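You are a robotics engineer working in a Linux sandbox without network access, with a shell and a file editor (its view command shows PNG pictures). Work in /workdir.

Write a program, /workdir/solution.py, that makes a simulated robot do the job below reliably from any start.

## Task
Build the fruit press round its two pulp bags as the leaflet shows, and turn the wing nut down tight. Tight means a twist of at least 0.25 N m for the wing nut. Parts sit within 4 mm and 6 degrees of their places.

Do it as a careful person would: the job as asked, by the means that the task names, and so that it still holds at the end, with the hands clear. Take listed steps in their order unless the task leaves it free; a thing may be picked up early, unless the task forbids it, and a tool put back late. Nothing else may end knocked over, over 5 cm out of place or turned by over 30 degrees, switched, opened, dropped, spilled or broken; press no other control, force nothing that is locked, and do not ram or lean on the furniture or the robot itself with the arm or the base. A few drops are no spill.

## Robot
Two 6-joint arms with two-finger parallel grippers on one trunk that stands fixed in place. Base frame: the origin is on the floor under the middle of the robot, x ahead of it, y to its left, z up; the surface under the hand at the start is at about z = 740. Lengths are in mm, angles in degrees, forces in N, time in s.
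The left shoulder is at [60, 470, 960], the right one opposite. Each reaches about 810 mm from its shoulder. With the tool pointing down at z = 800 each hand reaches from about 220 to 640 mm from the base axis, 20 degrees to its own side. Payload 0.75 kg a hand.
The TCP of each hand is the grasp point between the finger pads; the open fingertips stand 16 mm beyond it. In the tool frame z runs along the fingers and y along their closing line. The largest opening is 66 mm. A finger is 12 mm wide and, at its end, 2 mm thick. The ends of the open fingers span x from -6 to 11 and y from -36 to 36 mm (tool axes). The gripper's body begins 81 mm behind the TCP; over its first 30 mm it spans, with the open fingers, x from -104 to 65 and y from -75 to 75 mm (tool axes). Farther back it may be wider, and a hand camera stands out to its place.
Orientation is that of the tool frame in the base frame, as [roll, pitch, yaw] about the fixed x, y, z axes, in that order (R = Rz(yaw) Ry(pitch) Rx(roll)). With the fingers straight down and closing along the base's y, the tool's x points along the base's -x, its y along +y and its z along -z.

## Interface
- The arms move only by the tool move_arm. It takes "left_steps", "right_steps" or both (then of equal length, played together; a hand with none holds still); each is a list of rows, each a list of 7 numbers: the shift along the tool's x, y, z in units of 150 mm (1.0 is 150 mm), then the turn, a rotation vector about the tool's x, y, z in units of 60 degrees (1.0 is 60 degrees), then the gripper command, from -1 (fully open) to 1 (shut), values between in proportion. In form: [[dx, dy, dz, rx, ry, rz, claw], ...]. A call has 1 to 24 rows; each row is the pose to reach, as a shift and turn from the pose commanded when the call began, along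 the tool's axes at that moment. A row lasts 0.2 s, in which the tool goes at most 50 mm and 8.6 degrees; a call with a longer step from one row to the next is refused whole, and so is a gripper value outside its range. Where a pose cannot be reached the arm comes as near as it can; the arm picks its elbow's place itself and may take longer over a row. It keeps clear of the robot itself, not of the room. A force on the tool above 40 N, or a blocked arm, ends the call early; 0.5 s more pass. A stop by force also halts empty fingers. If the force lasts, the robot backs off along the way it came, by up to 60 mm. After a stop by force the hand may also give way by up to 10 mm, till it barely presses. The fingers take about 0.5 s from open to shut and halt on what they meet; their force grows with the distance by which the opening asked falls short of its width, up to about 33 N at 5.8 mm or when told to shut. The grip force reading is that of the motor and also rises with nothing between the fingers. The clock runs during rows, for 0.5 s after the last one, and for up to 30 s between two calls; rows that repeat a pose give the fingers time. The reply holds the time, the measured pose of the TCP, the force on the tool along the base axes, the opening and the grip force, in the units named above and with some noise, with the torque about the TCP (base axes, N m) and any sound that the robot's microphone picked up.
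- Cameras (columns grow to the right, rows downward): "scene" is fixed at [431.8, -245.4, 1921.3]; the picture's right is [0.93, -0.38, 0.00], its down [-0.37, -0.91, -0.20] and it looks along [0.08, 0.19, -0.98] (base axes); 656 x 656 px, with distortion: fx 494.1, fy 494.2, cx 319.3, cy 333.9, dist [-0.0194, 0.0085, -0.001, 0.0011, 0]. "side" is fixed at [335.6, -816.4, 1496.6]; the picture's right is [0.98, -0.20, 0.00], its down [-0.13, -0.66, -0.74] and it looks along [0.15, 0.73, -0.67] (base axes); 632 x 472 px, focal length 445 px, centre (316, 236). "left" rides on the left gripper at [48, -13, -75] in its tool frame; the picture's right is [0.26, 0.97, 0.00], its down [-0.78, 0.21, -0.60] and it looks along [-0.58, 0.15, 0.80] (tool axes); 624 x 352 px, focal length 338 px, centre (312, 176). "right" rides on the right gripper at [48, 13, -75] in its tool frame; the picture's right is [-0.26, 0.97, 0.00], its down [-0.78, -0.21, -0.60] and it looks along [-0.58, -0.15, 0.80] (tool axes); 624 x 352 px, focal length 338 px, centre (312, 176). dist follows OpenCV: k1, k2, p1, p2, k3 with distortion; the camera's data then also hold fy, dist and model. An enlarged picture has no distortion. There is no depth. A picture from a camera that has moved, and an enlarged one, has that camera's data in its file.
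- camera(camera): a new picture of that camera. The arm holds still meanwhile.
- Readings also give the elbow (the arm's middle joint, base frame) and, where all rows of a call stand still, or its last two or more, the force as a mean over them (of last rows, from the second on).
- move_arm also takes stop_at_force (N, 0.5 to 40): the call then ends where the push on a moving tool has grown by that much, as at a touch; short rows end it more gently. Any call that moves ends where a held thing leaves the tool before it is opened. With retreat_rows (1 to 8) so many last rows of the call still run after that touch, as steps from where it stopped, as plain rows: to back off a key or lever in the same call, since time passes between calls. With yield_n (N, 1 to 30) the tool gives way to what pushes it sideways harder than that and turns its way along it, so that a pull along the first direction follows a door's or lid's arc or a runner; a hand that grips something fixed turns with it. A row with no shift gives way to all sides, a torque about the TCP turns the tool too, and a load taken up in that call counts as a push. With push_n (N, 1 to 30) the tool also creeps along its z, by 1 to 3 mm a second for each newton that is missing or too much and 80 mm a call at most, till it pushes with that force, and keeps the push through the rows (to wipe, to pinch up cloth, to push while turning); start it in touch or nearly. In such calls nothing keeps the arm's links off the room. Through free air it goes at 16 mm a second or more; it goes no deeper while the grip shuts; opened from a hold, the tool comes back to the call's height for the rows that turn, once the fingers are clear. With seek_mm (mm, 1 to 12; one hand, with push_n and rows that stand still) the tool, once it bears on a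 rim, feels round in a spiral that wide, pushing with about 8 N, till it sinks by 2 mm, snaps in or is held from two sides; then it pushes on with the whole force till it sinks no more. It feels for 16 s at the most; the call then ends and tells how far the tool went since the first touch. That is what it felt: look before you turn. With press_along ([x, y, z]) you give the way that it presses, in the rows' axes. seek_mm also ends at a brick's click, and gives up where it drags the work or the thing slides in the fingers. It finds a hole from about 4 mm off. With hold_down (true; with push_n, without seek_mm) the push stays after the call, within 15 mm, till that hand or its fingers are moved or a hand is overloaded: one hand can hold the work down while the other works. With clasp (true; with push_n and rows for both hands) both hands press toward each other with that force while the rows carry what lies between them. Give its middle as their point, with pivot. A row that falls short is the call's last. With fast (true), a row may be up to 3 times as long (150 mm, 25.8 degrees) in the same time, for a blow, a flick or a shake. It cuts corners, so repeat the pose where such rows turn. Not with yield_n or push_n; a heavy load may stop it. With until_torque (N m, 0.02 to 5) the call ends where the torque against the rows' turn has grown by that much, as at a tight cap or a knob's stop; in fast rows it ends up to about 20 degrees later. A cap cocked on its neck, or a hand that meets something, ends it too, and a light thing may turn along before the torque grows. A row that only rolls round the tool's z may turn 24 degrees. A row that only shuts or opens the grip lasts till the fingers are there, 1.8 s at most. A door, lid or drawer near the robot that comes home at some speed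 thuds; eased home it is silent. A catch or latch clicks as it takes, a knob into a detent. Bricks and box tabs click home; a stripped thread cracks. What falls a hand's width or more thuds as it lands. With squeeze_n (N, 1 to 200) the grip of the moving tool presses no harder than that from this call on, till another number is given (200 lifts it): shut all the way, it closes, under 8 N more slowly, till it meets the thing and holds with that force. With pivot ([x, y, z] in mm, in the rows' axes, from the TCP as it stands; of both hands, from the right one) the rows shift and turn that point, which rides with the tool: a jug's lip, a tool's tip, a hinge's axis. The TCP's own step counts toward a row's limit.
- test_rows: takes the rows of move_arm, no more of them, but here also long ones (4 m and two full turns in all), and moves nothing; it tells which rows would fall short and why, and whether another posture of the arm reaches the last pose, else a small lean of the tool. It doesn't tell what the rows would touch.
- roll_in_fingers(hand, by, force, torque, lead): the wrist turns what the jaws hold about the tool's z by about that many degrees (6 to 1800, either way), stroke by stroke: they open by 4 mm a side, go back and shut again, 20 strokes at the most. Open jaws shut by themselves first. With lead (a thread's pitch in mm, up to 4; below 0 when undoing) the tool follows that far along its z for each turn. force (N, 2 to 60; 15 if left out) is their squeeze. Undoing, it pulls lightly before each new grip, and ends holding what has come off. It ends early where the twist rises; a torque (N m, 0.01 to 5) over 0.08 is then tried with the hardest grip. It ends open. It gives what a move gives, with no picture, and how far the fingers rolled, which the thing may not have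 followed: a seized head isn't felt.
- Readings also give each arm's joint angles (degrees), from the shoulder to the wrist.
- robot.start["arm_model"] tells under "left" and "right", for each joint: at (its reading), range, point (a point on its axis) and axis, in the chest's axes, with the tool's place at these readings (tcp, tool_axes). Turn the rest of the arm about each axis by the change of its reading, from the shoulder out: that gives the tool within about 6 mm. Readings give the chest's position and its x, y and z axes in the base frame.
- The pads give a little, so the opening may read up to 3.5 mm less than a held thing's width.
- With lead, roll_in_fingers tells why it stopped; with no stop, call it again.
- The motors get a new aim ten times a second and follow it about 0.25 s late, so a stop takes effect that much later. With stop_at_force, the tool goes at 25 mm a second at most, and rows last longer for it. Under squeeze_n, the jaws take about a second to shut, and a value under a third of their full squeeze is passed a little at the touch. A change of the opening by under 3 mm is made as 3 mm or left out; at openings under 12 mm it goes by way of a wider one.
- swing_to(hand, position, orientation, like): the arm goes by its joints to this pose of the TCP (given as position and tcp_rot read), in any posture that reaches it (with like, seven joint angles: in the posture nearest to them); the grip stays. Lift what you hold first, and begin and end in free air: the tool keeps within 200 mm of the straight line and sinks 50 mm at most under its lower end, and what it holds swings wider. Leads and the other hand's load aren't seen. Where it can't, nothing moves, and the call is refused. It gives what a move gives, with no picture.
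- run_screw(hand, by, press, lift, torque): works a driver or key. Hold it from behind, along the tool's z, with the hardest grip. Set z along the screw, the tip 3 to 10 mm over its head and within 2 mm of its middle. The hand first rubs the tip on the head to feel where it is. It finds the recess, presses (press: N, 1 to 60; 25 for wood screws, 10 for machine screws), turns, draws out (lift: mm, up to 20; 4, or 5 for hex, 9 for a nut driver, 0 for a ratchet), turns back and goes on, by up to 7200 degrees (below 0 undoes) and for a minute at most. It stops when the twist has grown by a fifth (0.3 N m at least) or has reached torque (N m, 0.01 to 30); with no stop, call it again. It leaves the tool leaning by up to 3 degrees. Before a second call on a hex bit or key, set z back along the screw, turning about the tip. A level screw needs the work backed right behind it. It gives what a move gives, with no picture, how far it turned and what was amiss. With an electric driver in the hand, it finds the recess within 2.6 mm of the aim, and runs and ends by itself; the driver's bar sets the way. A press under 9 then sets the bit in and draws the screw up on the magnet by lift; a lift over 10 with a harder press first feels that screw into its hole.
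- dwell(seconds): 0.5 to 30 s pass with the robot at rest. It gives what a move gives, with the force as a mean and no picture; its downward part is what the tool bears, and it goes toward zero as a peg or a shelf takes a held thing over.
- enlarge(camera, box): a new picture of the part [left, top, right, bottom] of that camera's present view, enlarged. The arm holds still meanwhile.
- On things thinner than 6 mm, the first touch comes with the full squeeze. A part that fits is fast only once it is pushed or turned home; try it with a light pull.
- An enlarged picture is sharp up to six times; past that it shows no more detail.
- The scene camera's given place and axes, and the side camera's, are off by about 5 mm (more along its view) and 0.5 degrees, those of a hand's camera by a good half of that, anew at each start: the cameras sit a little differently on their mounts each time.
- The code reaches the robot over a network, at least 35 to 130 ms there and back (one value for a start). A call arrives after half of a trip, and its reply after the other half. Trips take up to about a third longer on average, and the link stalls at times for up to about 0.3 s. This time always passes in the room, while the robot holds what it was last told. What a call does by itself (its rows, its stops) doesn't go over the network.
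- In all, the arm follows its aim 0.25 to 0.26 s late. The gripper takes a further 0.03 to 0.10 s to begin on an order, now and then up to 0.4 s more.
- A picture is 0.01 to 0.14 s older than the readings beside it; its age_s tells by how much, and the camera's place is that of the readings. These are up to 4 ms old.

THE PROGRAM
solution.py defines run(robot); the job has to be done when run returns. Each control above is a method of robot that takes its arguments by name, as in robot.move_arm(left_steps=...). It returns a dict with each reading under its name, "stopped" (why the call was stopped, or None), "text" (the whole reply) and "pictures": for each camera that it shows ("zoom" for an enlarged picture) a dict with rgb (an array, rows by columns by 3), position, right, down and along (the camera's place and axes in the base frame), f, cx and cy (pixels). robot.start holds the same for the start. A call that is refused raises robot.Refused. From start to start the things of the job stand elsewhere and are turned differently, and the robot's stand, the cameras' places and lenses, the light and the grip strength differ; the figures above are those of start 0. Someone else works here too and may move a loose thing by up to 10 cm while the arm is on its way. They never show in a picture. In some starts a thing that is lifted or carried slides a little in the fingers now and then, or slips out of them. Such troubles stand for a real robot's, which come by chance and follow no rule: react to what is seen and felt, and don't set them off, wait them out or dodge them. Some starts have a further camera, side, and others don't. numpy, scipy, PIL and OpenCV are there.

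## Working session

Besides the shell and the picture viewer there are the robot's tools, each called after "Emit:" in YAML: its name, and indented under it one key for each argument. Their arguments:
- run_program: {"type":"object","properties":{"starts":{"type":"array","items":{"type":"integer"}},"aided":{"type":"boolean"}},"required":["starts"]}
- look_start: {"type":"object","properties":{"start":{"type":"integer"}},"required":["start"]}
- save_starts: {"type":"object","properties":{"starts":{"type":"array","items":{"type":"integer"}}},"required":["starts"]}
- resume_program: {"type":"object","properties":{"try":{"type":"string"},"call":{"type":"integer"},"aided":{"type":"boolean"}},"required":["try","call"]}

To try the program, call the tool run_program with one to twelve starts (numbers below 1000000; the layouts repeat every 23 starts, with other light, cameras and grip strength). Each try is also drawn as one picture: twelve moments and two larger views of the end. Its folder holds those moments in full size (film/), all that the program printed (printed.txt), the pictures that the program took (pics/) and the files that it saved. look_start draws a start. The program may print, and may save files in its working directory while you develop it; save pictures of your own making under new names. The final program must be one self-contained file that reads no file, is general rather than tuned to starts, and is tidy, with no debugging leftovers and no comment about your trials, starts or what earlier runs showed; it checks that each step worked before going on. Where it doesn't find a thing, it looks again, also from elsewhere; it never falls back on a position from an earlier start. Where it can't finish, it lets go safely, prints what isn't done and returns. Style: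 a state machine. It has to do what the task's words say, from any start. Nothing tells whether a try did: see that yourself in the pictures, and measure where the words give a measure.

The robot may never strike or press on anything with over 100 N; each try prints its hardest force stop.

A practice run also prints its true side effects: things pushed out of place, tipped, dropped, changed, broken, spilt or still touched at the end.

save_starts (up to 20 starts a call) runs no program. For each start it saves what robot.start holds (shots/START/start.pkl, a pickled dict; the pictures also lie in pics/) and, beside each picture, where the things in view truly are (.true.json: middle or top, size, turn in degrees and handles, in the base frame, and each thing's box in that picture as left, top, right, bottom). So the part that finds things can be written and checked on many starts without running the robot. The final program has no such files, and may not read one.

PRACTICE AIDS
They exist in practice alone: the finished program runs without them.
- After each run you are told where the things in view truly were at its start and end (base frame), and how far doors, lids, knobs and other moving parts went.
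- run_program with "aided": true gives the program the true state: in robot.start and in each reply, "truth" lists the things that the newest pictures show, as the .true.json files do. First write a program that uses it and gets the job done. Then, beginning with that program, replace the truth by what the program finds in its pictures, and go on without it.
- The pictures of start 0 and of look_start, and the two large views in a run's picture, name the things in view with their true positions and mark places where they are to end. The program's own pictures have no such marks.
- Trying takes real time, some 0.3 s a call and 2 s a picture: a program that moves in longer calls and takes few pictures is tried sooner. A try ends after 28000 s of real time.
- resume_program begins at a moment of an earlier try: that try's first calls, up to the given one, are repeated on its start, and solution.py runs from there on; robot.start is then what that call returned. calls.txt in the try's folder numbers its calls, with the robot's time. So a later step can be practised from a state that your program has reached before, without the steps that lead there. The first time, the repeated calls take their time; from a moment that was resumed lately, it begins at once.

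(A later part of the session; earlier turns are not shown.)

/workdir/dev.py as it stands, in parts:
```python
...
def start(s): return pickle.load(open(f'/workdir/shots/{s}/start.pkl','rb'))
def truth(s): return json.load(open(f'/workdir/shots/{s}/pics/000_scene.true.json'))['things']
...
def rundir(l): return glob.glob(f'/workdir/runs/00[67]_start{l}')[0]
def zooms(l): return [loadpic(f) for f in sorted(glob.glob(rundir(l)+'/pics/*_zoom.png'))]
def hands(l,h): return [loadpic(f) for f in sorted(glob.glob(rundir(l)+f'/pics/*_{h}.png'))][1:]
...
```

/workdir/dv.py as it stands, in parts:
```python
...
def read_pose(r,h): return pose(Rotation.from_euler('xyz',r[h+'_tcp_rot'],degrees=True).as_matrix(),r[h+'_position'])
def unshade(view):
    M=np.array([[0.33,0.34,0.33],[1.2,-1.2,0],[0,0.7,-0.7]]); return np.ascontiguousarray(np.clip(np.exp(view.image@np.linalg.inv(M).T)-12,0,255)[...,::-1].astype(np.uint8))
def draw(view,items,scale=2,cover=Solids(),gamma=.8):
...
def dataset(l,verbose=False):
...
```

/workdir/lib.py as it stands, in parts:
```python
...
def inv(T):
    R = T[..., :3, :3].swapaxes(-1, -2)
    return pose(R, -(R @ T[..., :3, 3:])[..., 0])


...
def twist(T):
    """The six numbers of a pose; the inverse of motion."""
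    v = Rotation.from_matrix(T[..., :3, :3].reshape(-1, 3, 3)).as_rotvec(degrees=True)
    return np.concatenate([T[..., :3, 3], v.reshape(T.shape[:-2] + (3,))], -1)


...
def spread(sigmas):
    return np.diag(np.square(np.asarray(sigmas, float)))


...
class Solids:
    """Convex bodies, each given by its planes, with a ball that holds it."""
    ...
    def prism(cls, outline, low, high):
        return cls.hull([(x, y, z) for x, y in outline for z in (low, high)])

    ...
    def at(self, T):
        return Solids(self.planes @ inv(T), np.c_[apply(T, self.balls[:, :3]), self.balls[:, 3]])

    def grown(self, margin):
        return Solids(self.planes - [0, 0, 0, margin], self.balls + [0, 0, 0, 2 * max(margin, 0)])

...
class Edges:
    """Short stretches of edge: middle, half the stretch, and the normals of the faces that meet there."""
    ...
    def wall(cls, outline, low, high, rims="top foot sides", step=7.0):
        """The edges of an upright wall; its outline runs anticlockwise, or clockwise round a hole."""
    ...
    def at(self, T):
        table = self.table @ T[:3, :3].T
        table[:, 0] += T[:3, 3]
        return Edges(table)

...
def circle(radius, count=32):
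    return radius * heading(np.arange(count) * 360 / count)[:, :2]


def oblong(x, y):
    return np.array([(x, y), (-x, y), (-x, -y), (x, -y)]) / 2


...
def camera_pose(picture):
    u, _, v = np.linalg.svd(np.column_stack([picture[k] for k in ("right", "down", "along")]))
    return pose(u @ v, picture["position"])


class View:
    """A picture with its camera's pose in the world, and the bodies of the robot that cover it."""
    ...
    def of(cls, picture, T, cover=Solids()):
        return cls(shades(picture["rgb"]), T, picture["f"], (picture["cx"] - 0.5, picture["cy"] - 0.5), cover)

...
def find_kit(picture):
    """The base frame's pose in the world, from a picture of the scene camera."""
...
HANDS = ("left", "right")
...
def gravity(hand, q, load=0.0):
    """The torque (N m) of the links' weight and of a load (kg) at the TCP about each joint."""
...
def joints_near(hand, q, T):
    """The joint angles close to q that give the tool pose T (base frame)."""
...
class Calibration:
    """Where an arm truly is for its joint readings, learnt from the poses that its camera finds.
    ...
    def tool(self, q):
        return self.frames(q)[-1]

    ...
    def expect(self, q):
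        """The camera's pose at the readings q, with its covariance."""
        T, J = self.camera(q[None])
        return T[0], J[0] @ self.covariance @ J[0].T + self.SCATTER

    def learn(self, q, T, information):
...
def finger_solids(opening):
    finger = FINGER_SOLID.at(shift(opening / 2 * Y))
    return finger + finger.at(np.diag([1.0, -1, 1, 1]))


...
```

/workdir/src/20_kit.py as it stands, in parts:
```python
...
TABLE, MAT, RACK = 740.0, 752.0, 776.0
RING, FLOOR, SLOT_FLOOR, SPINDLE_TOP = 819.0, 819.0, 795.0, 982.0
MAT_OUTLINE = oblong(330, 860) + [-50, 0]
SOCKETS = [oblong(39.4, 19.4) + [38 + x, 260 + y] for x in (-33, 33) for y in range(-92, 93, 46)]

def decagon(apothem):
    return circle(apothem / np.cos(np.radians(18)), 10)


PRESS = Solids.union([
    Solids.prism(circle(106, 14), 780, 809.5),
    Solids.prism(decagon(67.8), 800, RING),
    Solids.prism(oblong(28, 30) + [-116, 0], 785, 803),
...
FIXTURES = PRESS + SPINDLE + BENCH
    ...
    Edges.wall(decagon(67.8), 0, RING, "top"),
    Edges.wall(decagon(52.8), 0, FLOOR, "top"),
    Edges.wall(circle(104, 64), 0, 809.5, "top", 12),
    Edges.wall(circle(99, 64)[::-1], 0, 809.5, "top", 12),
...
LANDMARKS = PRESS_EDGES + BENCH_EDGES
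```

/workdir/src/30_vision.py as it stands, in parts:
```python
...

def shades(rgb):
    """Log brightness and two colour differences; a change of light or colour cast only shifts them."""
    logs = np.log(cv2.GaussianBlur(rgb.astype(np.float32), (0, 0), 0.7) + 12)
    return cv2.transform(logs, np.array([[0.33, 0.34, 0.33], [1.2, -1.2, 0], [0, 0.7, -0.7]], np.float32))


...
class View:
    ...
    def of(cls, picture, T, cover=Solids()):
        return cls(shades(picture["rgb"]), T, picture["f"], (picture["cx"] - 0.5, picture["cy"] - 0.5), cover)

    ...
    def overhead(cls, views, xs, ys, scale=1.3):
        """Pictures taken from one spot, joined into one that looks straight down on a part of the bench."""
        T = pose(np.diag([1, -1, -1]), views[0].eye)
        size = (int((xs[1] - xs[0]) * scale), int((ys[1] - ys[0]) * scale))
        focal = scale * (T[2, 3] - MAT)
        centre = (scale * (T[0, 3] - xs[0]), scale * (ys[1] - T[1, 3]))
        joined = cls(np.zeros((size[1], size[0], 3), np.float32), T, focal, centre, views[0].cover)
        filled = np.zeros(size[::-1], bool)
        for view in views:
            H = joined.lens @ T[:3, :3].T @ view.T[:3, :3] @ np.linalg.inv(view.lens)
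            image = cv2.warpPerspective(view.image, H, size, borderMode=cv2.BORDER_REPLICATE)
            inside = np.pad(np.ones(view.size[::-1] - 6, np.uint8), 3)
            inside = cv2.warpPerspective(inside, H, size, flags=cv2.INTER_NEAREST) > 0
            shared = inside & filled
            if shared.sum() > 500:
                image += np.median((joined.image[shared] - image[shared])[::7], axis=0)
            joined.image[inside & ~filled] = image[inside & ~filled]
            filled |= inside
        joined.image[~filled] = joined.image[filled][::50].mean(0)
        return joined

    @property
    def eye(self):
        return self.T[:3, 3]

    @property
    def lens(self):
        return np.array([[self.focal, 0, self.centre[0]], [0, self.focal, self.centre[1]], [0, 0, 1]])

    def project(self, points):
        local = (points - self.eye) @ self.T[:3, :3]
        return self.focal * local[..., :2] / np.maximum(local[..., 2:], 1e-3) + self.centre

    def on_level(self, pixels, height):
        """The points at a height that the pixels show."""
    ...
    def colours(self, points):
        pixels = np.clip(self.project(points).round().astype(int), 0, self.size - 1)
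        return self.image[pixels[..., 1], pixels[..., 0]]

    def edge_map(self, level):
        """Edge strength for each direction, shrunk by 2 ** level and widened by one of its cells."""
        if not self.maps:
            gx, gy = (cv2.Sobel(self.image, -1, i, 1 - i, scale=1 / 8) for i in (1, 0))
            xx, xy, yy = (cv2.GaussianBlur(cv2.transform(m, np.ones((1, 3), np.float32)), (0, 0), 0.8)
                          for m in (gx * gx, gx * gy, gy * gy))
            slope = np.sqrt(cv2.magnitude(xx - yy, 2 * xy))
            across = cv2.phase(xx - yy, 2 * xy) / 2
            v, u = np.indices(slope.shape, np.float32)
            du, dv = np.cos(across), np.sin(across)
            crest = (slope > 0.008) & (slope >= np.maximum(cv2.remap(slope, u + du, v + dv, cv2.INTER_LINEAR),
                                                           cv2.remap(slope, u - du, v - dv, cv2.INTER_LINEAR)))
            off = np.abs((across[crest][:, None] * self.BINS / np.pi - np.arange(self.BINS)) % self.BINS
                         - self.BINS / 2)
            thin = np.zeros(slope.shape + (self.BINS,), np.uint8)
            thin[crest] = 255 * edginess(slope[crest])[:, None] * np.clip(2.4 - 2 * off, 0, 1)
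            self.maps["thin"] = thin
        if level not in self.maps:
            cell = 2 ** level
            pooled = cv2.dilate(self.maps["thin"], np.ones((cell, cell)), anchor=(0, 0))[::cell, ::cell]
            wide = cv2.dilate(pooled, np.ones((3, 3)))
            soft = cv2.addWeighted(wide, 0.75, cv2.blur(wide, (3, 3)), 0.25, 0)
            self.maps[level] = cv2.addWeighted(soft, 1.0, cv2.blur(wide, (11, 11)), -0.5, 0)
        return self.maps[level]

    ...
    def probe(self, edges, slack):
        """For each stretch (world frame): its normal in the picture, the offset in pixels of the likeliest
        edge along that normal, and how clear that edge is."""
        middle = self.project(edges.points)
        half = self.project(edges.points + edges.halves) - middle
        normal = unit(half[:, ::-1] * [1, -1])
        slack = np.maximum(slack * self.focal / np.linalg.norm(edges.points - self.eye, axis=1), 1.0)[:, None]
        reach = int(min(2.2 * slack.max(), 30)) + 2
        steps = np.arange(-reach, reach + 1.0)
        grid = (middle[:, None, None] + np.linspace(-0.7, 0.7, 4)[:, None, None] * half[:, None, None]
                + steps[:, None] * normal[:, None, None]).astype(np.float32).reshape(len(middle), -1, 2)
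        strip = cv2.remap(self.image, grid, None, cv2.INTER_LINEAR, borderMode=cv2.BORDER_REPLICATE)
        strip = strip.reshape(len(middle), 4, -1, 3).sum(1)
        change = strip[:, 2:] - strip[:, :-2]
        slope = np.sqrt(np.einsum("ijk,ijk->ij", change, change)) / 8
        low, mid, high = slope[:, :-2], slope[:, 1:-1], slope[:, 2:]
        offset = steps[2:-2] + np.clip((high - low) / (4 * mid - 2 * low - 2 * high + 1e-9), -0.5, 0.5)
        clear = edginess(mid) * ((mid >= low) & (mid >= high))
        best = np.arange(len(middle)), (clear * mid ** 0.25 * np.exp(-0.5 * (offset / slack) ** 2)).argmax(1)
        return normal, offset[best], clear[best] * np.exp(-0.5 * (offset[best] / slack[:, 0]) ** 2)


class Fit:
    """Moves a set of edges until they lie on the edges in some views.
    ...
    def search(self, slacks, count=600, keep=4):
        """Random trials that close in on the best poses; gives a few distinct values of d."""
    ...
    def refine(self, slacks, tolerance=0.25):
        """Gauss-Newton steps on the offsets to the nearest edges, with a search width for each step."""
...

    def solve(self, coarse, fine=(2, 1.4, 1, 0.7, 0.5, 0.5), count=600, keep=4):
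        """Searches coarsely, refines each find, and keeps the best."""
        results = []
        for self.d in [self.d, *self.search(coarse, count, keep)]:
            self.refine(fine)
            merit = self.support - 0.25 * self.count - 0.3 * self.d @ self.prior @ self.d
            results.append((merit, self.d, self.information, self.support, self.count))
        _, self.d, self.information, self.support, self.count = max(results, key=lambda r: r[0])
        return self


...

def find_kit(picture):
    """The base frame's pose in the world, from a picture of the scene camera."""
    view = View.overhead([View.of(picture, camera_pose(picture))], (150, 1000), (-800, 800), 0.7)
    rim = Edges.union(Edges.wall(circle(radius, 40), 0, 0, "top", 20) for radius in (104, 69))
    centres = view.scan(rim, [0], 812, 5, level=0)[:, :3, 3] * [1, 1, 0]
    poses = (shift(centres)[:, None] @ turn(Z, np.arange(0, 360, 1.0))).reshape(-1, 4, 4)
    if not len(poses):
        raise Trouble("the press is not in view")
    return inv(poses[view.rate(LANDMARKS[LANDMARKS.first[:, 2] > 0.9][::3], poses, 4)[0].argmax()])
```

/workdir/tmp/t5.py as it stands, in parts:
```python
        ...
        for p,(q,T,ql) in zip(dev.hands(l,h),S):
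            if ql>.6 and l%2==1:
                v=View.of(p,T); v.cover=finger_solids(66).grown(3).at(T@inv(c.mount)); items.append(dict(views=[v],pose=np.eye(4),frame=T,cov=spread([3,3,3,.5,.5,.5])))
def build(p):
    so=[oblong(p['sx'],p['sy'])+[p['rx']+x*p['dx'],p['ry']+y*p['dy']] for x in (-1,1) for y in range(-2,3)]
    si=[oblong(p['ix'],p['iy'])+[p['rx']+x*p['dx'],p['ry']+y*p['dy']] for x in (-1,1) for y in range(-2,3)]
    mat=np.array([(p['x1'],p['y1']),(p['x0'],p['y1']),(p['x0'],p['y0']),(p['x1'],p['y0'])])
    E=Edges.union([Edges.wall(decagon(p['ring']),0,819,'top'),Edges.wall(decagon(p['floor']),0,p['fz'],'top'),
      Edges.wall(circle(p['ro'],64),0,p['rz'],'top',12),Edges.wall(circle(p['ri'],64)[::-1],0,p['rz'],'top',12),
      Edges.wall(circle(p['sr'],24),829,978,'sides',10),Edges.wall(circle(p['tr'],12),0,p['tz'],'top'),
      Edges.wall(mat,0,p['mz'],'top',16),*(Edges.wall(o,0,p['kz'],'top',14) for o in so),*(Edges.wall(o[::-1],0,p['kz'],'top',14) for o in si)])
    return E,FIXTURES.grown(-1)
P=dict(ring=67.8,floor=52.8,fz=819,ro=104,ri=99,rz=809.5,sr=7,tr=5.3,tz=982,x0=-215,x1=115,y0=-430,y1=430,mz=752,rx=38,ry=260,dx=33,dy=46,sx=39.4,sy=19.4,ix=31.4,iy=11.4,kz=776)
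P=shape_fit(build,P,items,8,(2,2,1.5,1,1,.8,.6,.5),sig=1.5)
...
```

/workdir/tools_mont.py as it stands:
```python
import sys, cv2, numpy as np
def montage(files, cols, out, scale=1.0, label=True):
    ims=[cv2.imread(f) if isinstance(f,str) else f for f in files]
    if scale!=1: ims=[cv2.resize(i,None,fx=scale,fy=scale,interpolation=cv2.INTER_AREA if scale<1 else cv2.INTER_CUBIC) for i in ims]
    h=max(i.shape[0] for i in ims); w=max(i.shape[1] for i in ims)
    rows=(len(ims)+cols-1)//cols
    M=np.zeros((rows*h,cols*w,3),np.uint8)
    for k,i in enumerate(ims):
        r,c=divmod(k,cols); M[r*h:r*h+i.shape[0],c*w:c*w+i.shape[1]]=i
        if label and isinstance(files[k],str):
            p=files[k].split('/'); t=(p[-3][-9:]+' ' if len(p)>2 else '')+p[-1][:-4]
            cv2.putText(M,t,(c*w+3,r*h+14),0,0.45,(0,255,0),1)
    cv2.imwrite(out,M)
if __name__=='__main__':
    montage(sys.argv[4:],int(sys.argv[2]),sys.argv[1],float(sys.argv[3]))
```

View /workdir/tmp/a.png

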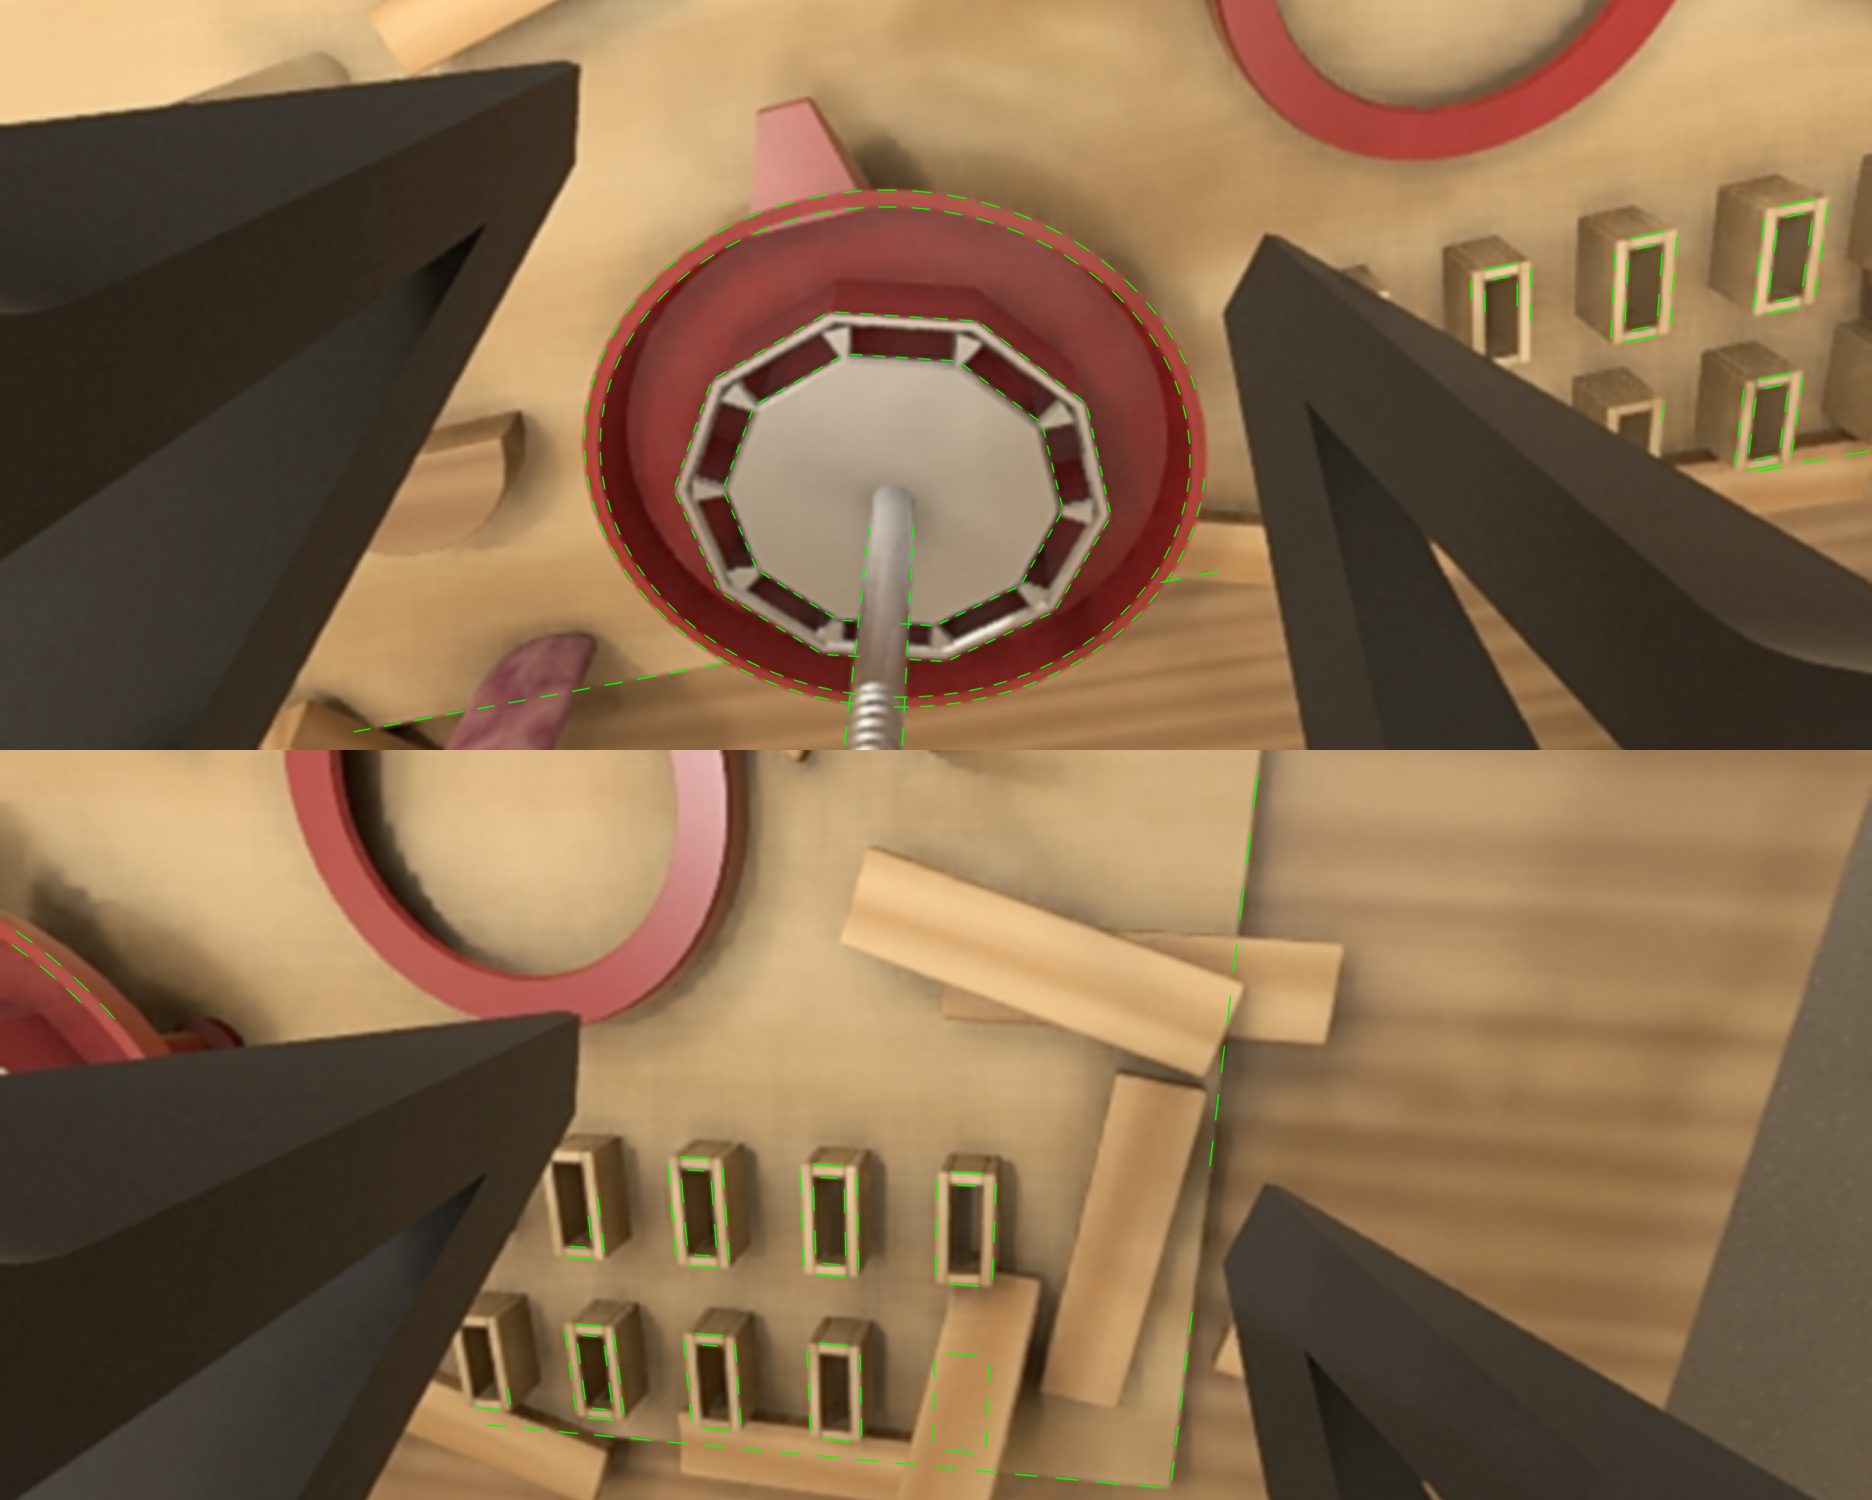

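```bash
cd /workdir && python - <<'E'
import re
p='src/30_vision.py'; s=open(p).read()
s=s.replace('''def shades(rgb):
    """Log brightness and two colour differences; a change of light or colour cast only shifts them."""
    logs = np.log(cv2.GaussianBlur(rgb.astype(np.float32), (0, 0), 0.7) + 12)
    return cv2.transform(logs, np.array([[0.33, 0.34, 0.33], [1.2, -1.2, 0], [0, 0.7, -0.7]], np.float32))
''','''MIX = np.array([[0.33, 0.34, 0.33], [1.2, -1.2, 0], [0, 0.7, -0.7]], np.float32)


def shades(colours):
    """Log brightness, redness and yellowness; a change of light or colour cast only shifts them."""
    return np.log(colours) @ MIX.T
''')
s=s.replace('''        return cls(shades(picture["rgb"]), T, picture["f"], (picture["cx"] - 0.5, picture["cy"] - 0.5), cover)''','''        image = cv2.GaussianBlur(picture["rgb"].astype(np.float32), (0, 0), 0.7) + 12
        return cls(image, T, picture["f"], (picture["cx"] - 0.5, picture["cy"] - 0.5), cover)''')
s=s.replace("image += np.median((joined.image[shared] - image[shared])[::7], axis=0)","image *= np.median((joined.image[shared] / image[shared])[::7], axis=0)")
s=s.replace("        return self.image[pixels[..., 1], pixels[..., 0]]","        return shades(self.image[pixels[..., 1], pixels[..., 0]])")
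s=s.replace('''            gx, gy = (cv2.Sobel(self.image, -1, i, 1 - i, scale=1 / 8) for i in (1, 0))''','''            image = cv2.transform(cv2.log(self.image), MIX)
            gx, gy = (cv2.Sobel(image, -1, i, 1 - i, scale=1 / 8) for i in (1, 0))''')
s=s.replace('''        change = strip[:, 2:] - strip[:, :-2]
        slope = np.sqrt(np.einsum("ijk,ijk->ij", change, change)) / 8''','''        change = (strip[:, 2:] - strip[:, :-2]) / strip.mean(1, keepdims=True) @ MIX.T
        slope = np.sqrt(np.einsum("ijk,ijk->ij", change, change)) / 2''')
open(p,'w').write(s)
p='dv.py'; s=open(p).read()
s=s.replace("M=np.array([[0.33,0.34,0.33],[1.2,-1.2,0],[0,0.7,-0.7]]); return np.ascontiguousarray(np.clip(np.exp(view.image@np.linalg.inv(M).T)-12,0,255)","return np.ascontiguousarray(np.clip(view.image-12,0,255)")
open(p,'w').write(s)
p='tmp/t5.py'; s=open(p).read()
s=s.replace("def build(p):","def build(p):\n    p=dict(p,x0=-215,x1=115,y0=-430,y1=430,mz=752,dx=33,dy=46,kz=776)").replace(",0,819,'top')",",0,p['z'],'top')").replace(",Edges.wall(circle(p['tr'],12),0,p['tz'],'top')","")
s=s.replace("P=dict(ring=67.8,floor=52.8,fz=819,ro=104,ri=99,rz=809.5,sr=7,tr=5.3,tz=982,x0=-215,x1=115,y0=-430,y1=430,mz=752,rx=38,ry=260,dx=33,dy=46,sx=39.4,sy=19.4,ix=31.4,iy=11.4,kz=776)","P=dict(z=819.5,ring=67.8,floor=52.8,fz=818,ro=104,ri=99,rz=809,sr=7,rx=38,ry=259,sx=39.4,sy=19.4,ix=31.4,iy=11.4)")
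s=s.replace("if ql>.6 and l%2==1","if ql>.6")
open(p,'w').write(s)
E
time ./py tmp/t5.py
```

```text
q 0.875 z=819.22 ring=67.80 floor=52.61 fz=817.85 ro=104.06 ri=98.89 rz=809.04 sr=6.77 rx=38.23 ry=258.51 sx=39.45 sy=19.03 ix=31.50 iy=11.21
q 0.85 z=819.13 ring=67.82 floor=52.66 fz=817.71 ro=104.07 ri=98.91 rz=808.94 sr=6.91 rx=38.31 ry=258.29 sx=39.50 sy=19.04 ix=31.48 iy=11.11
real	0m24.144s
user	0m23.114s
sys	0m0.758s
```

```bash
cd /workdir && cat > tmp/t6.py <<'E'
from dv import *
print(dev.truth(4)[:2])
for l in range(40):
    T=dev.truth(l); s=[t for t in T if 'sleeve' in t['name']][0]; c=np.array(s['centre'])+[170,155,0]
    for t in T:
        if t['name']=='stave' and t['centre'][2]>800:
            d=np.array(t['centre'])-[c[0],c[1],0]
            if -20<d[0]<100 and 140<d[1]<380: print(l,s['centre'],d,t['yaw'],t['tilt'])
E
./py tmp/t6.py
```

```text
[{'name': 'spindle sleeve', 'centre': [355.0, -175.0, 792.0], 'size': [19.0, 18.0, 80.0], 'yaw': -90.0, 'tilt': 0, 'foot_top_z': [752.0, 832.0], 'box': [412, 237, 428, 258]}, {'name': 'stave', 'centre': [601.0, 107.0, 757.0], 'size': [10.0, 30.0, 120.0], 'yaw': -175.0, 'tilt': 90, 'foot_top_z': [752.0, 762.0], 'box': [257, 346, 314, 369]}]
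1 [405.0, -125.0, 792.0] [ 62. 353. 802.] 0.0 41
2 [355.0, -175.0, 792.0] [ 60. 348. 801.] 180.0 38
4 [355.0, -175.0, 792.0] [  0. 237. 812.] -111.0 0
4 [355.0, -175.0, 792.0] [ 36. 170. 812.] -22.0 0
6 [355.0, -175.0, 792.0] [-12. 200. 812.] 90.0 4
7 [355.0, -175.0, 792.0] [  0. 304. 812.] -90.0 0
8 [355.0, -75.0, 792.0] [ 64. 354. 801.] 90.0 39
9 [355.0, -175.0, 792.0] [ 40. 346. 812.] 0.0 0
11 [355.0, -175.0, 792.0] [ 86. 289. 812.] -81.0 0
11 [355.0, -175.0, 792.0] [ -4. 376. 812.] 19.0 0
12 [355.0, -175.0, 792.0] [ 92. 152. 812.] 102.0 0
15 [355.0, -175.0, 792.0] [ 97. 232. 812.] -56.0 0
17 [355.0, -175.0, 792.0] [ 20. 332. 812.] -104.0 0
19 [355.0, -175.0, 792.0] [ 50. 278. 812.] -64.0 0
19 [355.0, -175.0, 792.0] [ -5. 189. 813.] 0.0 0
20 [405.0, -125.0, 792.0] [ 19. 365. 812.] 88.0 0
22 [355.0, -75.0, 792.0] [ -7. 355. 802.] 90.0 41
22 [355.0, -75.0, 792.0] [ 38. 271. 812.] -46.0 0
24 [405.0, -125.0, 792.0] [ 62. 353. 802.] 0.0 41
25 [355.0, -175.0, 792.0] [ 60. 348. 801.] 180.0 38
27 [355.0, -175.0, 792.0] [  0. 237. 812.] -111.0 0
27 [355.0, -175.0, 792.0] [ 36. 170. 812.] -22.0 0
29 [355.0, -175.0, 792.0] [-12. 200. 812.] 90.0 4
30 [355.0, -175.0, 792.0] [  0. 304. 812.] -90.0 0
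31 [355.0, -75.0, 792.0] [ 64. 354. 801.] 90.0 39
32 [355.0, -175.0, 792.0] [ 40. 346. 812.] 0.0 0
34 [355.0, -175.0, 792.0] [ 86. 289. 812.] -81.0 0
34 [355.0, -175.0, 792.0] [ -4. 376. 812.] 19.0 0
35 [355.0, -175.0, 792.0] [ 92. 152. 812.] 102.0 0
38 [355.0, -175.0, 792.0] [ 97. 232. 812.] -56.0 0
```

```bash
cd /workdir && python - <<'E'
p='src/20_kit.py'; s=open(p).read()
s=s.replace("[38 + x, 260 + y]","[38.2, 258.2] + np.array([x, y])").replace("oblong(39.4, 19.4) + [38.2, 258.2] + np.array([x, y]) for","oblong(39.4, 19.2) + [38.2 + x, 258.2 + y] for")
s=s.replace("Edges.wall(decagon(52.8), 0, FLOOR, \"top\")","Edges.wall(decagon(52.6), 0, RING - 1.3, \"top\")").replace("0, 809.5, \"top\", 12)","0, 809, \"top\", 12)").replace("780, 809.5)","780, 809)").replace("Solids.prism(decagon(67.8), 800, RING)","Solids.prism(decagon(67.8), 800, RING - 1)")
open(p,'w').write(s)
p='src/30_vision.py'; s=open(p).read()
a=s.index("    def solve(self"); b=s.index("def find_kit")
s=s[:a]+'''    def solve(self, coarse, fine=(3, 2, 1.4, 1, 0.7, 0.5, 0.5), count=600, keep=4):
        """Searches coarsely, refines each find, and keeps the best."""
        results = []
        for self.d in [self.d, *self.search(coarse, count, keep)]:
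            self.refine(fine)
            results.append((self.merit, self.d, self.information, self.support, self.count))
        _, self.d, self.information, self.support, self.count = max(results, key=lambda r: r[0])
        return self

    def shake(self, rounds=4):
        """Tries poses that the edges hardly tell from this one, and keeps the best."""
        values, vectors = np.linalg.eigh(self.doubt)
        best = (self.merit, self.d, self.information, self.support, self.count)
        for i, step in itertools.islice(itertools.product((5, 4, 3), (-12, 12)), rounds):
            self.d = best[1] + step * np.sqrt(values[i]) * vectors[:, i]
            self.refine((2.5, 2, 1.4, 1, 0.7, 0.5))
            if self.merit > best[0]:
                best = (self.merit, self.d, self.information, self.support, self.count)
        _, self.d, self.information, self.support, self.count = best
        return self


def locate_camera(view, covariance, cover=Solids(), landmarks=LANDMARKS):
    """Corrects a view's pose by the fixed things that it shows; gives the fit."""
    covariance = 2 * covariance + spread([0.7] * 3 + [0.2] * 3)
    reach = np.linalg.norm(view.eye - MAT * Z)
    blur = np.sqrt(np.trace(covariance[:3, :3]) + np.trace(covariance[3:, 3:]) * (np.radians(reach) / 2) ** 2)
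    fit = Fit(landmarks, np.eye(4), [view], view.T, covariance, cover, FIXTURES)
    if blur > 8:
        fit.solve([s for s in (12, 8, 5, 3, 2) if s < blur], (4, 3, 2, 2, 1.4, 1, 1, 0.7, 0.5), 1200, 8).shake()
    else:
        fit.solve((3, 2), count=240, keep=2)
    view.T = inv(fit.pose) @ view.T
    return fit


'''+s[b:]
s=s.replace('''    @property
    def doubt(self):''','''    @property
    def merit(self):
        return self.support - 0.25 * self.count - 0.3 * self.d @ self.prior @ self.d

    @property
    def doubt(self):''')
open(p,'w').write(s)
E
cat > tmp/t7.py <<'E'
from dv import *
for l in range(23): dataset(l,True)
E
./py tmp/t7.py | grep -v kit | awk '{printf "%s%s", $0, (NR%2? "   ":"\n")}' | sed 's/roll[^]]*]//g' | cut -c1-260
```

```text
   l 0.87/214/10.9 0.83/195/0.8 0.81/319/2.2 0.71/60/1.5 0.75/54/1.0 0.79/117/1.7 res 0.8 0.14  0.7 s      r 0.88/275/6.3 0.86/231/1.5 0.80/309/3.0 0.86/74/0.9 0.63/27/0.2 0.83/173/0.4 res 0.5 0.08  0.9 s
   l 0.90/281/4.8 0.91/302/3.3 0.87/216/5.0 0.86/165/2.0 0.76/100/0.4 0.90/89/0.1 res 0.9 0.19  0.6 s      r 0.84/317/8.4 0.85/254/3.8 0.79/284/13.8 0.79/73/5.2 0.66/29/0.4 0.88/144/0.9 res 2.7 0.52  0.7 s
   l 0.89/253/16.0 0.87/231/3.1 0.85/317/3.1 0.75/78/1.3 0.63/55/0.8 0.86/156/2.0 res 1.4 0.14  0.8 s      r 0.92/266/13.9 0.92/228/3.3 0.91/273/8.3 0.86/95/5.0 0.82/28/0.2 0.85/168/3.4 res 2.6 0.52  0.7 s
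   l 0.90/239/20.1 0.89/274/3.6 0.88/272/10.7 0.88/171/1.9 0.87/127/0.3 0.89/154/1.1 res 0.9 0.2  0.7 s      r 0.89/187/17.1 0.89/159/2.3 0.87/270/10.3 0.83/36/2.2 0.83/22/0.5 0.88/152/0.8 res 0.6 0.19  0.6 s
   l 0.86/282/16.5 0.85/241/2.9 0.84/323/8.5 0.88/96/4.0 0.89/69/1.3 0.88/180/1.2 res 1.4 0.39  0.6 s      r 0.92/230/31.8 0.88/213/7.9 0.27/231/3.6 0.31/60/6.4 0.48/28/2.6 0.25/112/1.8 res 3.8 0.54  0.6 s
   l 0.82/277/13.7 0.79/244/2.2 0.84/269/3.6 0.77/53/2.2 0.69/49/0.6 0.88/123/0.6 res 1.1 0.14  0.6 s      r 0.87/269/21.5 0.82/278/3.0 0.85/288/5.8 0.85/78/2.1 0.69/32/0.5 0.83/104/0.5 res 1.4 0.35  0.7 s
   l 0.88/225/18.8 0.41/222/3.2 0.84/299/10.4 0.87/94/8.0 0.85/58/1.5 0.89/162/5.1 res 6.3 1.18  0.8 s      r 0.88/282/11.0 0.86/235/1.8 0.80/297/1.0 0.83/97/2.2 0.71/28/0.6 0.87/158/1.5 res 0.9 0.12  0.7 s
   l 0.90/266/10.3 0.87/257/1.2 0.89/316/2.1 0.81/92/1.1 0.76/52/0.2 0.91/164/0.9 res 0.5 0.1  0.7 s      r 0.89/280/13.8 0.85/246/1.3 0.83/307/2.9 0.85/82/2.9 0.83/25/0.4 0.84/188/1.3 res 0.7 0.08  0.7 s
   l 0.89/234/15.4 0.90/273/0.9 0.87/273/5.9 0.88/149/8.9 0.77/108/0.3 0.92/146/0.3 res 0.8 0.11  0.7 s      r 0.88/152/23.7 0.84/111/2.4 0.82/216/3.0 0.77/35/1.9 0.82/18/0.4 0.84/94/0.9 res 1.3 0.21  0.7 s
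   l 0.86/277/5.0 0.82/253/3.0 0.80/314/2.6 0.70/70/3.2 0.60/50/1.3 0.83/192/0.9 res 1.9 0.35  0.8 s      r 0.92/289/15.4 0.92/258/2.1 0.90/339/1.1 0.90/92/2.6 0.76/39/0.5 0.88/188/0.9 res 0.7 0.13  0.7 s
   l 0.89/281/9.9 0.88/275/3.5 0.86/315/3.1 0.88/96/3.9 0.91/57/0.4 0.88/175/0.9 res 0.5 0.19  0.7 s      r 0.94/279/7.7 0.90/229/2.8 0.90/313/0.9 0.92/72/4.6 0.73/30/0.4 0.91/170/1.0 res 1.0 0.18  0.9 s
   l 0.84/292/6.9 0.83/260/4.5 0.83/318/10.0 0.79/90/4.5 0.65/53/1.3 0.85/191/1.8 res 2.2 0.61  0.8 s      r 0.86/272/2.7 0.83/228/1.1 0.81/314/2.9 0.76/69/1.0 0.60/26/0.5 0.81/180/0.8 res 0.6 0.07  0.7 s
   l 0.88/223/12.6 0.85/221/0.9 0.85/302/6.1 0.80/57/0.8 0.75/45/0.4 0.83/155/1.3 res 1.2 0.11  0.7 s      r 0.89/286/9.6 0.89/230/1.2 0.79/323/3.6 0.82/91/2.5 0.72/39/0.8 0.86/170/1.7 res 0.6 0.08  0.8 s
   l 0.81/234/17.4 0.80/261/1.6 0.83/256/3.2 0.85/139/0.9 0.80/117/0.4 0.86/84/0.5 res 1.0 0.15  0.8 s      r 0.84/231/10.3 0.78/200/2.3 0.81/178/2.1 0.71/42/1.3 0.72/25/0.2 0.86/118/1.0 res 0.8 0.12  0.7 s
   l 0.88/250/12.9 0.88/299/1.7 0.86/272/3.6 0.85/148/3.1 0.89/108/1.1 0.88/142/2.4 res 1.4 0.33  0.8 s      r 0.88/186/12.2 0.89/150/0.8 0.85/262/3.3 0.78/37/2.1 0.57/22/0.3 0.82/142/2.0 res 1.0 0.14  0.6 s
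   l 0.91/253/20.0 0.88/240/3.4 0.88/306/6.0 0.82/112/4.4 0.76/63/0.7 0.90/156/3.7 res 1.7 0.33  0.9 s      r 0.91/281/11.7 0.88/233/1.5 0.84/324/3.6 0.86/102/2.8 0.82/43/0.6 0.89/162/3.5 res 1.2 0.26  0.9 s
   l 0.90/233/16.8 0.88/234/0.5 0.88/310/3.9 0.79/55/3.8 0.82/46/0.5 0.85/159/1.4 res 1.0 0.09  0.8 s      r 0.91/261/11.7 0.89/232/2.0 0.89/304/1.4 0.87/65/3.1 0.83/24/0.2 0.89/185/1.2 res 0.7 0.11  0.8 s
   l 0.89/282/21.3 0.87/259/1.3 0.87/325/6.4 0.85/111/1.9 0.85/75/0.6 0.93/175/0.7 res 0.4 0.1  0.8 s      r 0.93/279/13.3 0.89/239/0.9 0.87/319/4.7 0.88/79/5.1 0.78/30/0.5 0.91/184/0.6 res 0.7 0.12  0.7 s
   l 0.82/245/18.5 0.78/252/2.8 0.79/314/4.9 0.85/87/2.5 0.86/48/0.5 0.85/169/1.8 res 0.9 0.11  0.7 s      r 0.88/291/20.6 0.33/276/2.3 0.85/343/8.4 0.83/99/5.5 0.76/45/2.3 0.88/216/1.1 res 3.9 0.92  0.7 s
   l 0.92/213/5.3 0.87/230/4.1 0.89/319/7.2 0.71/71/4.5 0.78/50/1.4 0.84/156/2.5 res 3.3 0.64  0.7 s      r 0.92/247/18.0 0.89/221/3.3 0.91/287/6.7 0.80/67/2.3 0.77/24/0.2 0.91/171/0.6 res 0.9 0.09  0.7 s
   l 0.82/297/8.4 0.82/295/1.3 0.79/245/1.5 0.83/136/0.8 0.79/92/0.7 0.85/95/0.9 res 0.8 0.14  0.6 s      r 0.79/264/8.0 0.78/232/3.0 0.77/213/7.1 0.82/72/1.9 0.60/28/0.4 0.85/116/1.3 res 1.1 0.19  0.7 s
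   l 0.90/254/11.2 0.91/292/1.2 0.89/269/3.8 0.92/138/2.1 0.87/97/0.8 0.88/155/1.8 res 0.9 0.11  0.7 s      r 0.88/201/21.2 0.88/156/2.1 0.86/311/3.4 0.71/37/3.0 0.57/21/0.4 0.87/153/0.4 res 0.7 0.17  0.6 s
   l 0.87/243/12.9 0.89/283/4.2 0.87/274/3.5 0.86/160/1.6 0.80/120/0.8 0.91/140/1.6 res 1.2 0.22  0.7 s      r 0.86/154/8.1 0.80/121/5.1 0.83/195/4.1 0.68/34/4.8 0.56/18/0.6 0.82/91/1.7 res 2.9 0.47  0.6 s
```

```bash
cd /workdir && cat > tmp/t8.py <<'E'
from dv import *
ALL={}
for l in range(23):
    base=find_kit(dev.zooms(l)[0]); st=dev.start(l); log=pickle.load(open(dev.rundir(l)+'/log.pkl','rb'))
    for h in HANDS:
        mount=inv(read_pose(st,h))@camera_pose(st['pictures'][h]); c=Calibration(h,base,mount); S=[]
        for p,e in zip(dev.hands(l,h),[e for e in log if e['h']==h]):
            q=joints_near(h,np.delete(e['r'][h+'_joint angles'],2),camera_pose(p)@inv(mount))
            T,cov=c.expect(q); best=None
            for w in (0,1,3):
                v=View.of(p,T,finger_solids(66).grown(3).at(c.tool(q))); f=locate_camera(v,cov+w*spread([3,3,3,1,1,1]))
                if best is None or f.quality>best[0].quality+.02: best=f,v.T
                if f.quality>.75: break
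            f,T=best; c.learn(q,T,f.information); S.append(dict(q=q,T=T,info=f.information,ql=f.quality,age=p.get('age_s'),dq=q-np.delete(e['r'][h+'_joint angles'],2),cmd=e['q']))
        ALL[l,h]=(c,S)
pickle.dump(ALL,open('tmp/cal2.pkl','wb'))
E
./py tmp/t8.py; cat > tmp/t9.py <<'E'
from dv import *
ALL=pickle.load(open('tmp/cal2.pkl','rb'))
for (l,h),(c,S) in ALL.items():
    mis=[]
    for s in S:
        e=twist(inv(c.expect(s['q'])[0])@s['T']); W=s['info']@np.linalg.inv(np.eye(6)+c.SCATTER@s['info']); mis.append(e@W@e); s['e']=e
    if sum(mis)>60:
        print(l,h,c.values[6:16])
        for s,m in zip(S,mis): print('   ',round(s['ql'],2),round(m),s['e'],'q',s['q'].round(0),'g',gravity(h,s['q'])[3:],s['age'],np.abs(s['dq']).max().round(2))
E
./py tmp/t9.py | head -70
```

```text
1 right [-0.27 -0.01 -0.4   1.83 -1.22 -1.77 -0.03 -0.    0.28 -0.56]
    0.84 96 [ 1.22  1.36 -2.67 -0.52  0.2   0.03] q [ 33.  47.  23.  26. 113.  22.] g [-0.34  0.13  0.06] 0.115 0.36
    0.85 6 [-0.11 -1.    0.22  0.08 -0.    0.08] q [ 46.  50.  20.   5. 117.  23.] g [-0.01  0.05  0.  ] 0.103 1.32
    0.79 1 [-0.07  0.06  0.49  0.02  0.02  0.02] q [ 33.  46.  30. -10. 102. -82.] g [-0.    0.05 -0.01] 0.082 1.77
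    0.79 0 [-0.45  0.63  0.46  0.11  0.05 -0.01] q [ -1. -11. 123.  46.  73.  36.] g [-0.53 -0.07  0.07] 0.092 0.24
    0.66 0 [-0.65 -0.5   0.18 -0.07  0.04  0.02] q [  5.  25.  66.   8. 102.  -5.] g [-0.16 -0.04  0.03] 0.104 0.09
    0.88 0 [ 0.34 -0.12 -0.42 -0.02 -0.11 -0.02] q [38. 21. 78. 28. 96. 17.] g [-0.41 -0.09  0.06] 0.106 0.09
2 right [ 0.28  0.05 -0.3  -1.69  1.7  -1.64  0.01 -0.01 -0.01  0.84]
    0.92 95 [ 0.07 -0.54  2.64  0.46 -0.52  0.26] q [ 33.  46.  26.  26. 112.  22.] g [-0.35  0.11  0.06] 0.033 0.23
    0.92 2 [-0.36 -0.1  -0.36  0.02 -0.04  0.  ] q [ 46.  51.  20.   4. 116.  23.] g [-0.01  0.02  0.  ] 0.049 1.09
    0.91 4 [-0.12  0.72 -0.81  0.13  0.01 -0.17] q [ 34.  46.  30. -10. 102. -81.] g [ 0.01  0.06 -0.01] 0.02 0.96
    0.86 2 [-1.22 -0.29  0.69 -0.09  0.14  0.02] q [ -1. -11. 124.  47.  73.  36.] g [-0.53 -0.08  0.07] 0.044 0.25
    0.82 1 [-0.13  0.77  0.05  0.07  0.14 -0.04] q [  5.  25.  66.   8. 101.  -5.] g [-0.16 -0.04  0.03] 0.029 0.15
    0.85 8 [ 1.2   0.63 -1.05  0.01  0.    0.09] q [38. 21. 78. 28. 96. 17.] g [-0.41 -0.09  0.06] 0.038 0.19
4 right [ 0.25  1.06 -2.61 -5.87  3.8  -3.05  0.07 -0.    0.66  0.62]
    0.92 1862 [ 4.21 -3.19 10.3   2.57 -2.27  0.95] q [ 33.  47.  25.  26. 113.  22.] g [-0.35  0.11  0.06] 0.048 0.31
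    0.88 602 [ 2.1  -5.89  0.69  1.15 -1.43  0.06] q [ 46.  51.  17.   5. 117.  23.] g [-0.01  0.07  0.01] 0.042 2.22
    0.85 747 [ 1.09  0.88 -8.78 -1.53  0.07  1.03] q [ 46.  52.  19.   5. 117.  23.] g [-0.01  0.02  0.  ] 0.041 1.05
    0.9 4 [-2.01 -2.11  0.68 -0.37  0.35  0.03] q [ -1. -11. 123.  47.  73.  36.] g [-0.53 -0.08  0.07] 0.019 0.3
    0.87 1 [ 3.51  7.65  3.42  1.09 -0.5  -0.18] q [  5.  25.  66.   8. 101.  -5.] g [-0.16 -0.04  0.03] 0.034 0.1
    0.88 2 [ 0.64 -0.37 -0.75 -0.17 -0.18 -0.03] q [38. 21. 78. 28. 96. 17.] g [-0.42 -0.1   0.06] 0.03 0.26
6 left [-0.06  0.58 -0.76  1.11  3.37  1.08 -0.02 -0.01 -0.07  0.76]
    0.88 1027 [ 1.77 -1.61  8.41  1.6   1.47 -0.3 ] q [ 33.  47.  25.  26. 113.  22.] g [-0.35  0.11  0.06] 0.083 0.15
    0.85 11 [ 0.95 -1.62 -0.21 -0.13  0.07 -0.02] q [ 46.  50.  19.   5. 117.  23.] g [-0.01  0.05  0.  ] 0.065 1.18
    0.84 4 [ 0.37  1.   -0.4   0.18 -0.09  0.15] q [ 34.  47.  29. -10. 103. -81.] g [ 0.    0.05 -0.01] 0.077 0.39
    0.87 1 [-0.16 -0.11  0.29 -0.01  0.07 -0.02] q [ -1. -11. 123.  46.  73.  36.] g [-0.53 -0.08  0.07] 0.074 0.09
    0.85 1 [-0.88  0.55 -0.35  0.06  0.04  0.05] q [  5.  25.  66.   8. 101.  -6.] g [-0.16 -0.04  0.03] 0.087 0.09
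    0.89 9 [-1.14  1.36 -1.06  0.03  0.05 -0.04] q [38. 21. 78. 28. 96. 16.] g [-0.41 -0.09  0.06] 0.091 0.14
11 left [-0.22  0.13 -0.74  1.7  -1.32 -1.24 -0.03 -0.   -0.01 -0.53]
    0.84 113 [-1.29  1.12 -2.16 -0.61 -0.31  0.2 ] q [ 33.  46.  24.  26. 113.  22.] g [-0.34  0.13  0.06] 0.03 0.49
    0.83 5 [ 0.21 -1.11  0.43 -0.02  0.01 -0.02] q [ 46.  51.  18.   5. 118.  22.] g [-0.01  0.06  0.01] 0.029 0.67
    0.83 0 [-0.07  0.31  0.08  0.07 -0.    0.  ] q [ 34.  47.  27. -10. 104. -81.] g [ 0.    0.05 -0.01] 0.024 0.82
    0.79 0 [ 0.51  0.04  0.22  0.03 -0.05  0.03] q [ -1. -11. 123.  47.  73.  36.] g [-0.53 -0.08  0.07] 0.037 0.22
    0.65 0 [ 0.43 -0.63  0.66 -0.11 -0.03 -0.01] q [  5.  25.  66.   8. 101.  -5.] g [-0.16 -0.04  0.03] 0.043 0.09
    0.85 2 [-0.49  0.76 -0.54  0.13  0.09 -0.02] q [38. 21. 78. 28. 96. 17.] g [-0.41 -0.09  0.06] 0.04 0.08
15 left [-0.02  0.36 -0.74  0.68  2.66 -1.4  -0.   -0.01 -0.11  0.84]
    0.91 31 [-0.07  0.61  1.42  0.33  0.32 -0.12] q [ 33.  46.  25.  26. 112.  22.] g [-0.35  0.11  0.06] 0.037 0.89
    0.88 6 [ 0.96 -1.23 -0.26 -0.13 -0.02 -0.02] q [ 46.  51.  18.   5. 118.  23.] g [-0.01  0.05  0.  ] 0.018 3.26
    0.88 11 [ 0.15  1.72 -1.42  0.29 -0.02  0.22] q [ 33.  47.  29. -10. 103. -81.] g [ 0.    0.05 -0.01] 0.039 0.17
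    0.82 1 [0.26 0.11 0.51 0.01 0.01 0.  ] q [ -1. -11. 123.  46.  73.  36.] g [-0.53 -0.08  0.07] 0.044 0.15
    0.76 2 [-0.29  0.8  -0.31  0.07 -0.09  0.05] q [  5.  25.  66.   8. 101.  -6.] g [-0.16 -0.04  0.03] 0.031 0.11
    0.9 9 [-1.15  0.88 -0.76  0.01 -0.05 -0.07] q [38. 21. 78. 28. 96. 17.] g [-0.41 -0.09  0.06] 0.025 0.25
18 right [-0.3  -0.24 -0.39  3.03 -2.23 -4.95 -0.01 -0.   -0.06  0.03]
    0.88 906 [ 4.24  3.63 -6.15 -1.79  0.8  -0.22] q [ 33.  47.  23.  26. 113.  22.] g [-0.34  0.13  0.06] 0.032 0.18
    0.89 16 [-0.52 -0.56 -0.18  0.23 -0.08  0.21] q [ 46.  50.  19.   4. 117.  22.] g [-0.01  0.06  0.  ] 0.025 1.01
    0.86 0 [-0.08  0.25 -0.1   0.05  0.01 -0.  ] q [ 34.  48.  28. -10. 104. -81.] g [-0.    0.04 -0.01] 0.045 1.2
    0.84 0 [-1.11  0.07  0.28 -0.    0.15  0.04] q [ -1. -11. 123.  46.  73.  37.] g [-0.53 -0.08  0.07] 0.032 0.2
    0.76 1 [-0.77 -0.76  0.39 -0.12  0.17 -0.09] q [  5.  25.  66.   8. 102.  -5.] g [-0.16 -0.05  0.03] 0.052 0.12
    0.87 1 [ 0.55 -0.09 -0.51 -0.04 -0.11 -0.04] q [38. 21. 78. 28. 96. 17.] g [-0.41 -0.09  0.06] 0.026 0.16
19 left [ 0.34  0.68 -0.77 -2.57  1.81  1.4   0.   -0.01  0.56  0.6 ]
    0.92 116 [-0.33 -0.56  3.26  0.47  0.64 -0.16] q [ 33.  47.  24.  27. 113.  22.] g [-0.35  0.11  0.06] 0.093 0.18
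    0.87 2 [ 0.03 -1.01  0.26 -0.12  0.01 -0.06] q [ 46.  50.  18.   5. 118.  23.] g [-0.01  0.04  0.  ] 0.12 0.48
    0.89 8 [ 0.02  1.21 -1.33  0.19 -0.01  0.11] q [ 34.  48.  27. -10. 104. -82.] g [ 0.    0.05 -0.01] 0.094 0.63
    0.71 1 [ 0.1  -0.61 -0.12 -0.05  0.09 -0.03] q [ -1. -11. 123.  47.  73.  36.] g [-0.53 -0.08  0.07] 0.098 0.14
    0.78 2 [-0.8   0.05 -0.92 -0.07  0.02  0.02] q [  5.  25.  66.   8. 102.  -6.] g [-0.16 -0.04  0.03] 0.091 0.04
    0.84 3 [-0.55  0.56 -0.48 -0.05  0.03  0.05] q [38. 21. 77. 28. 96. 17.] g [-0.41 -0.1   0.06] 0.098 0.1
```

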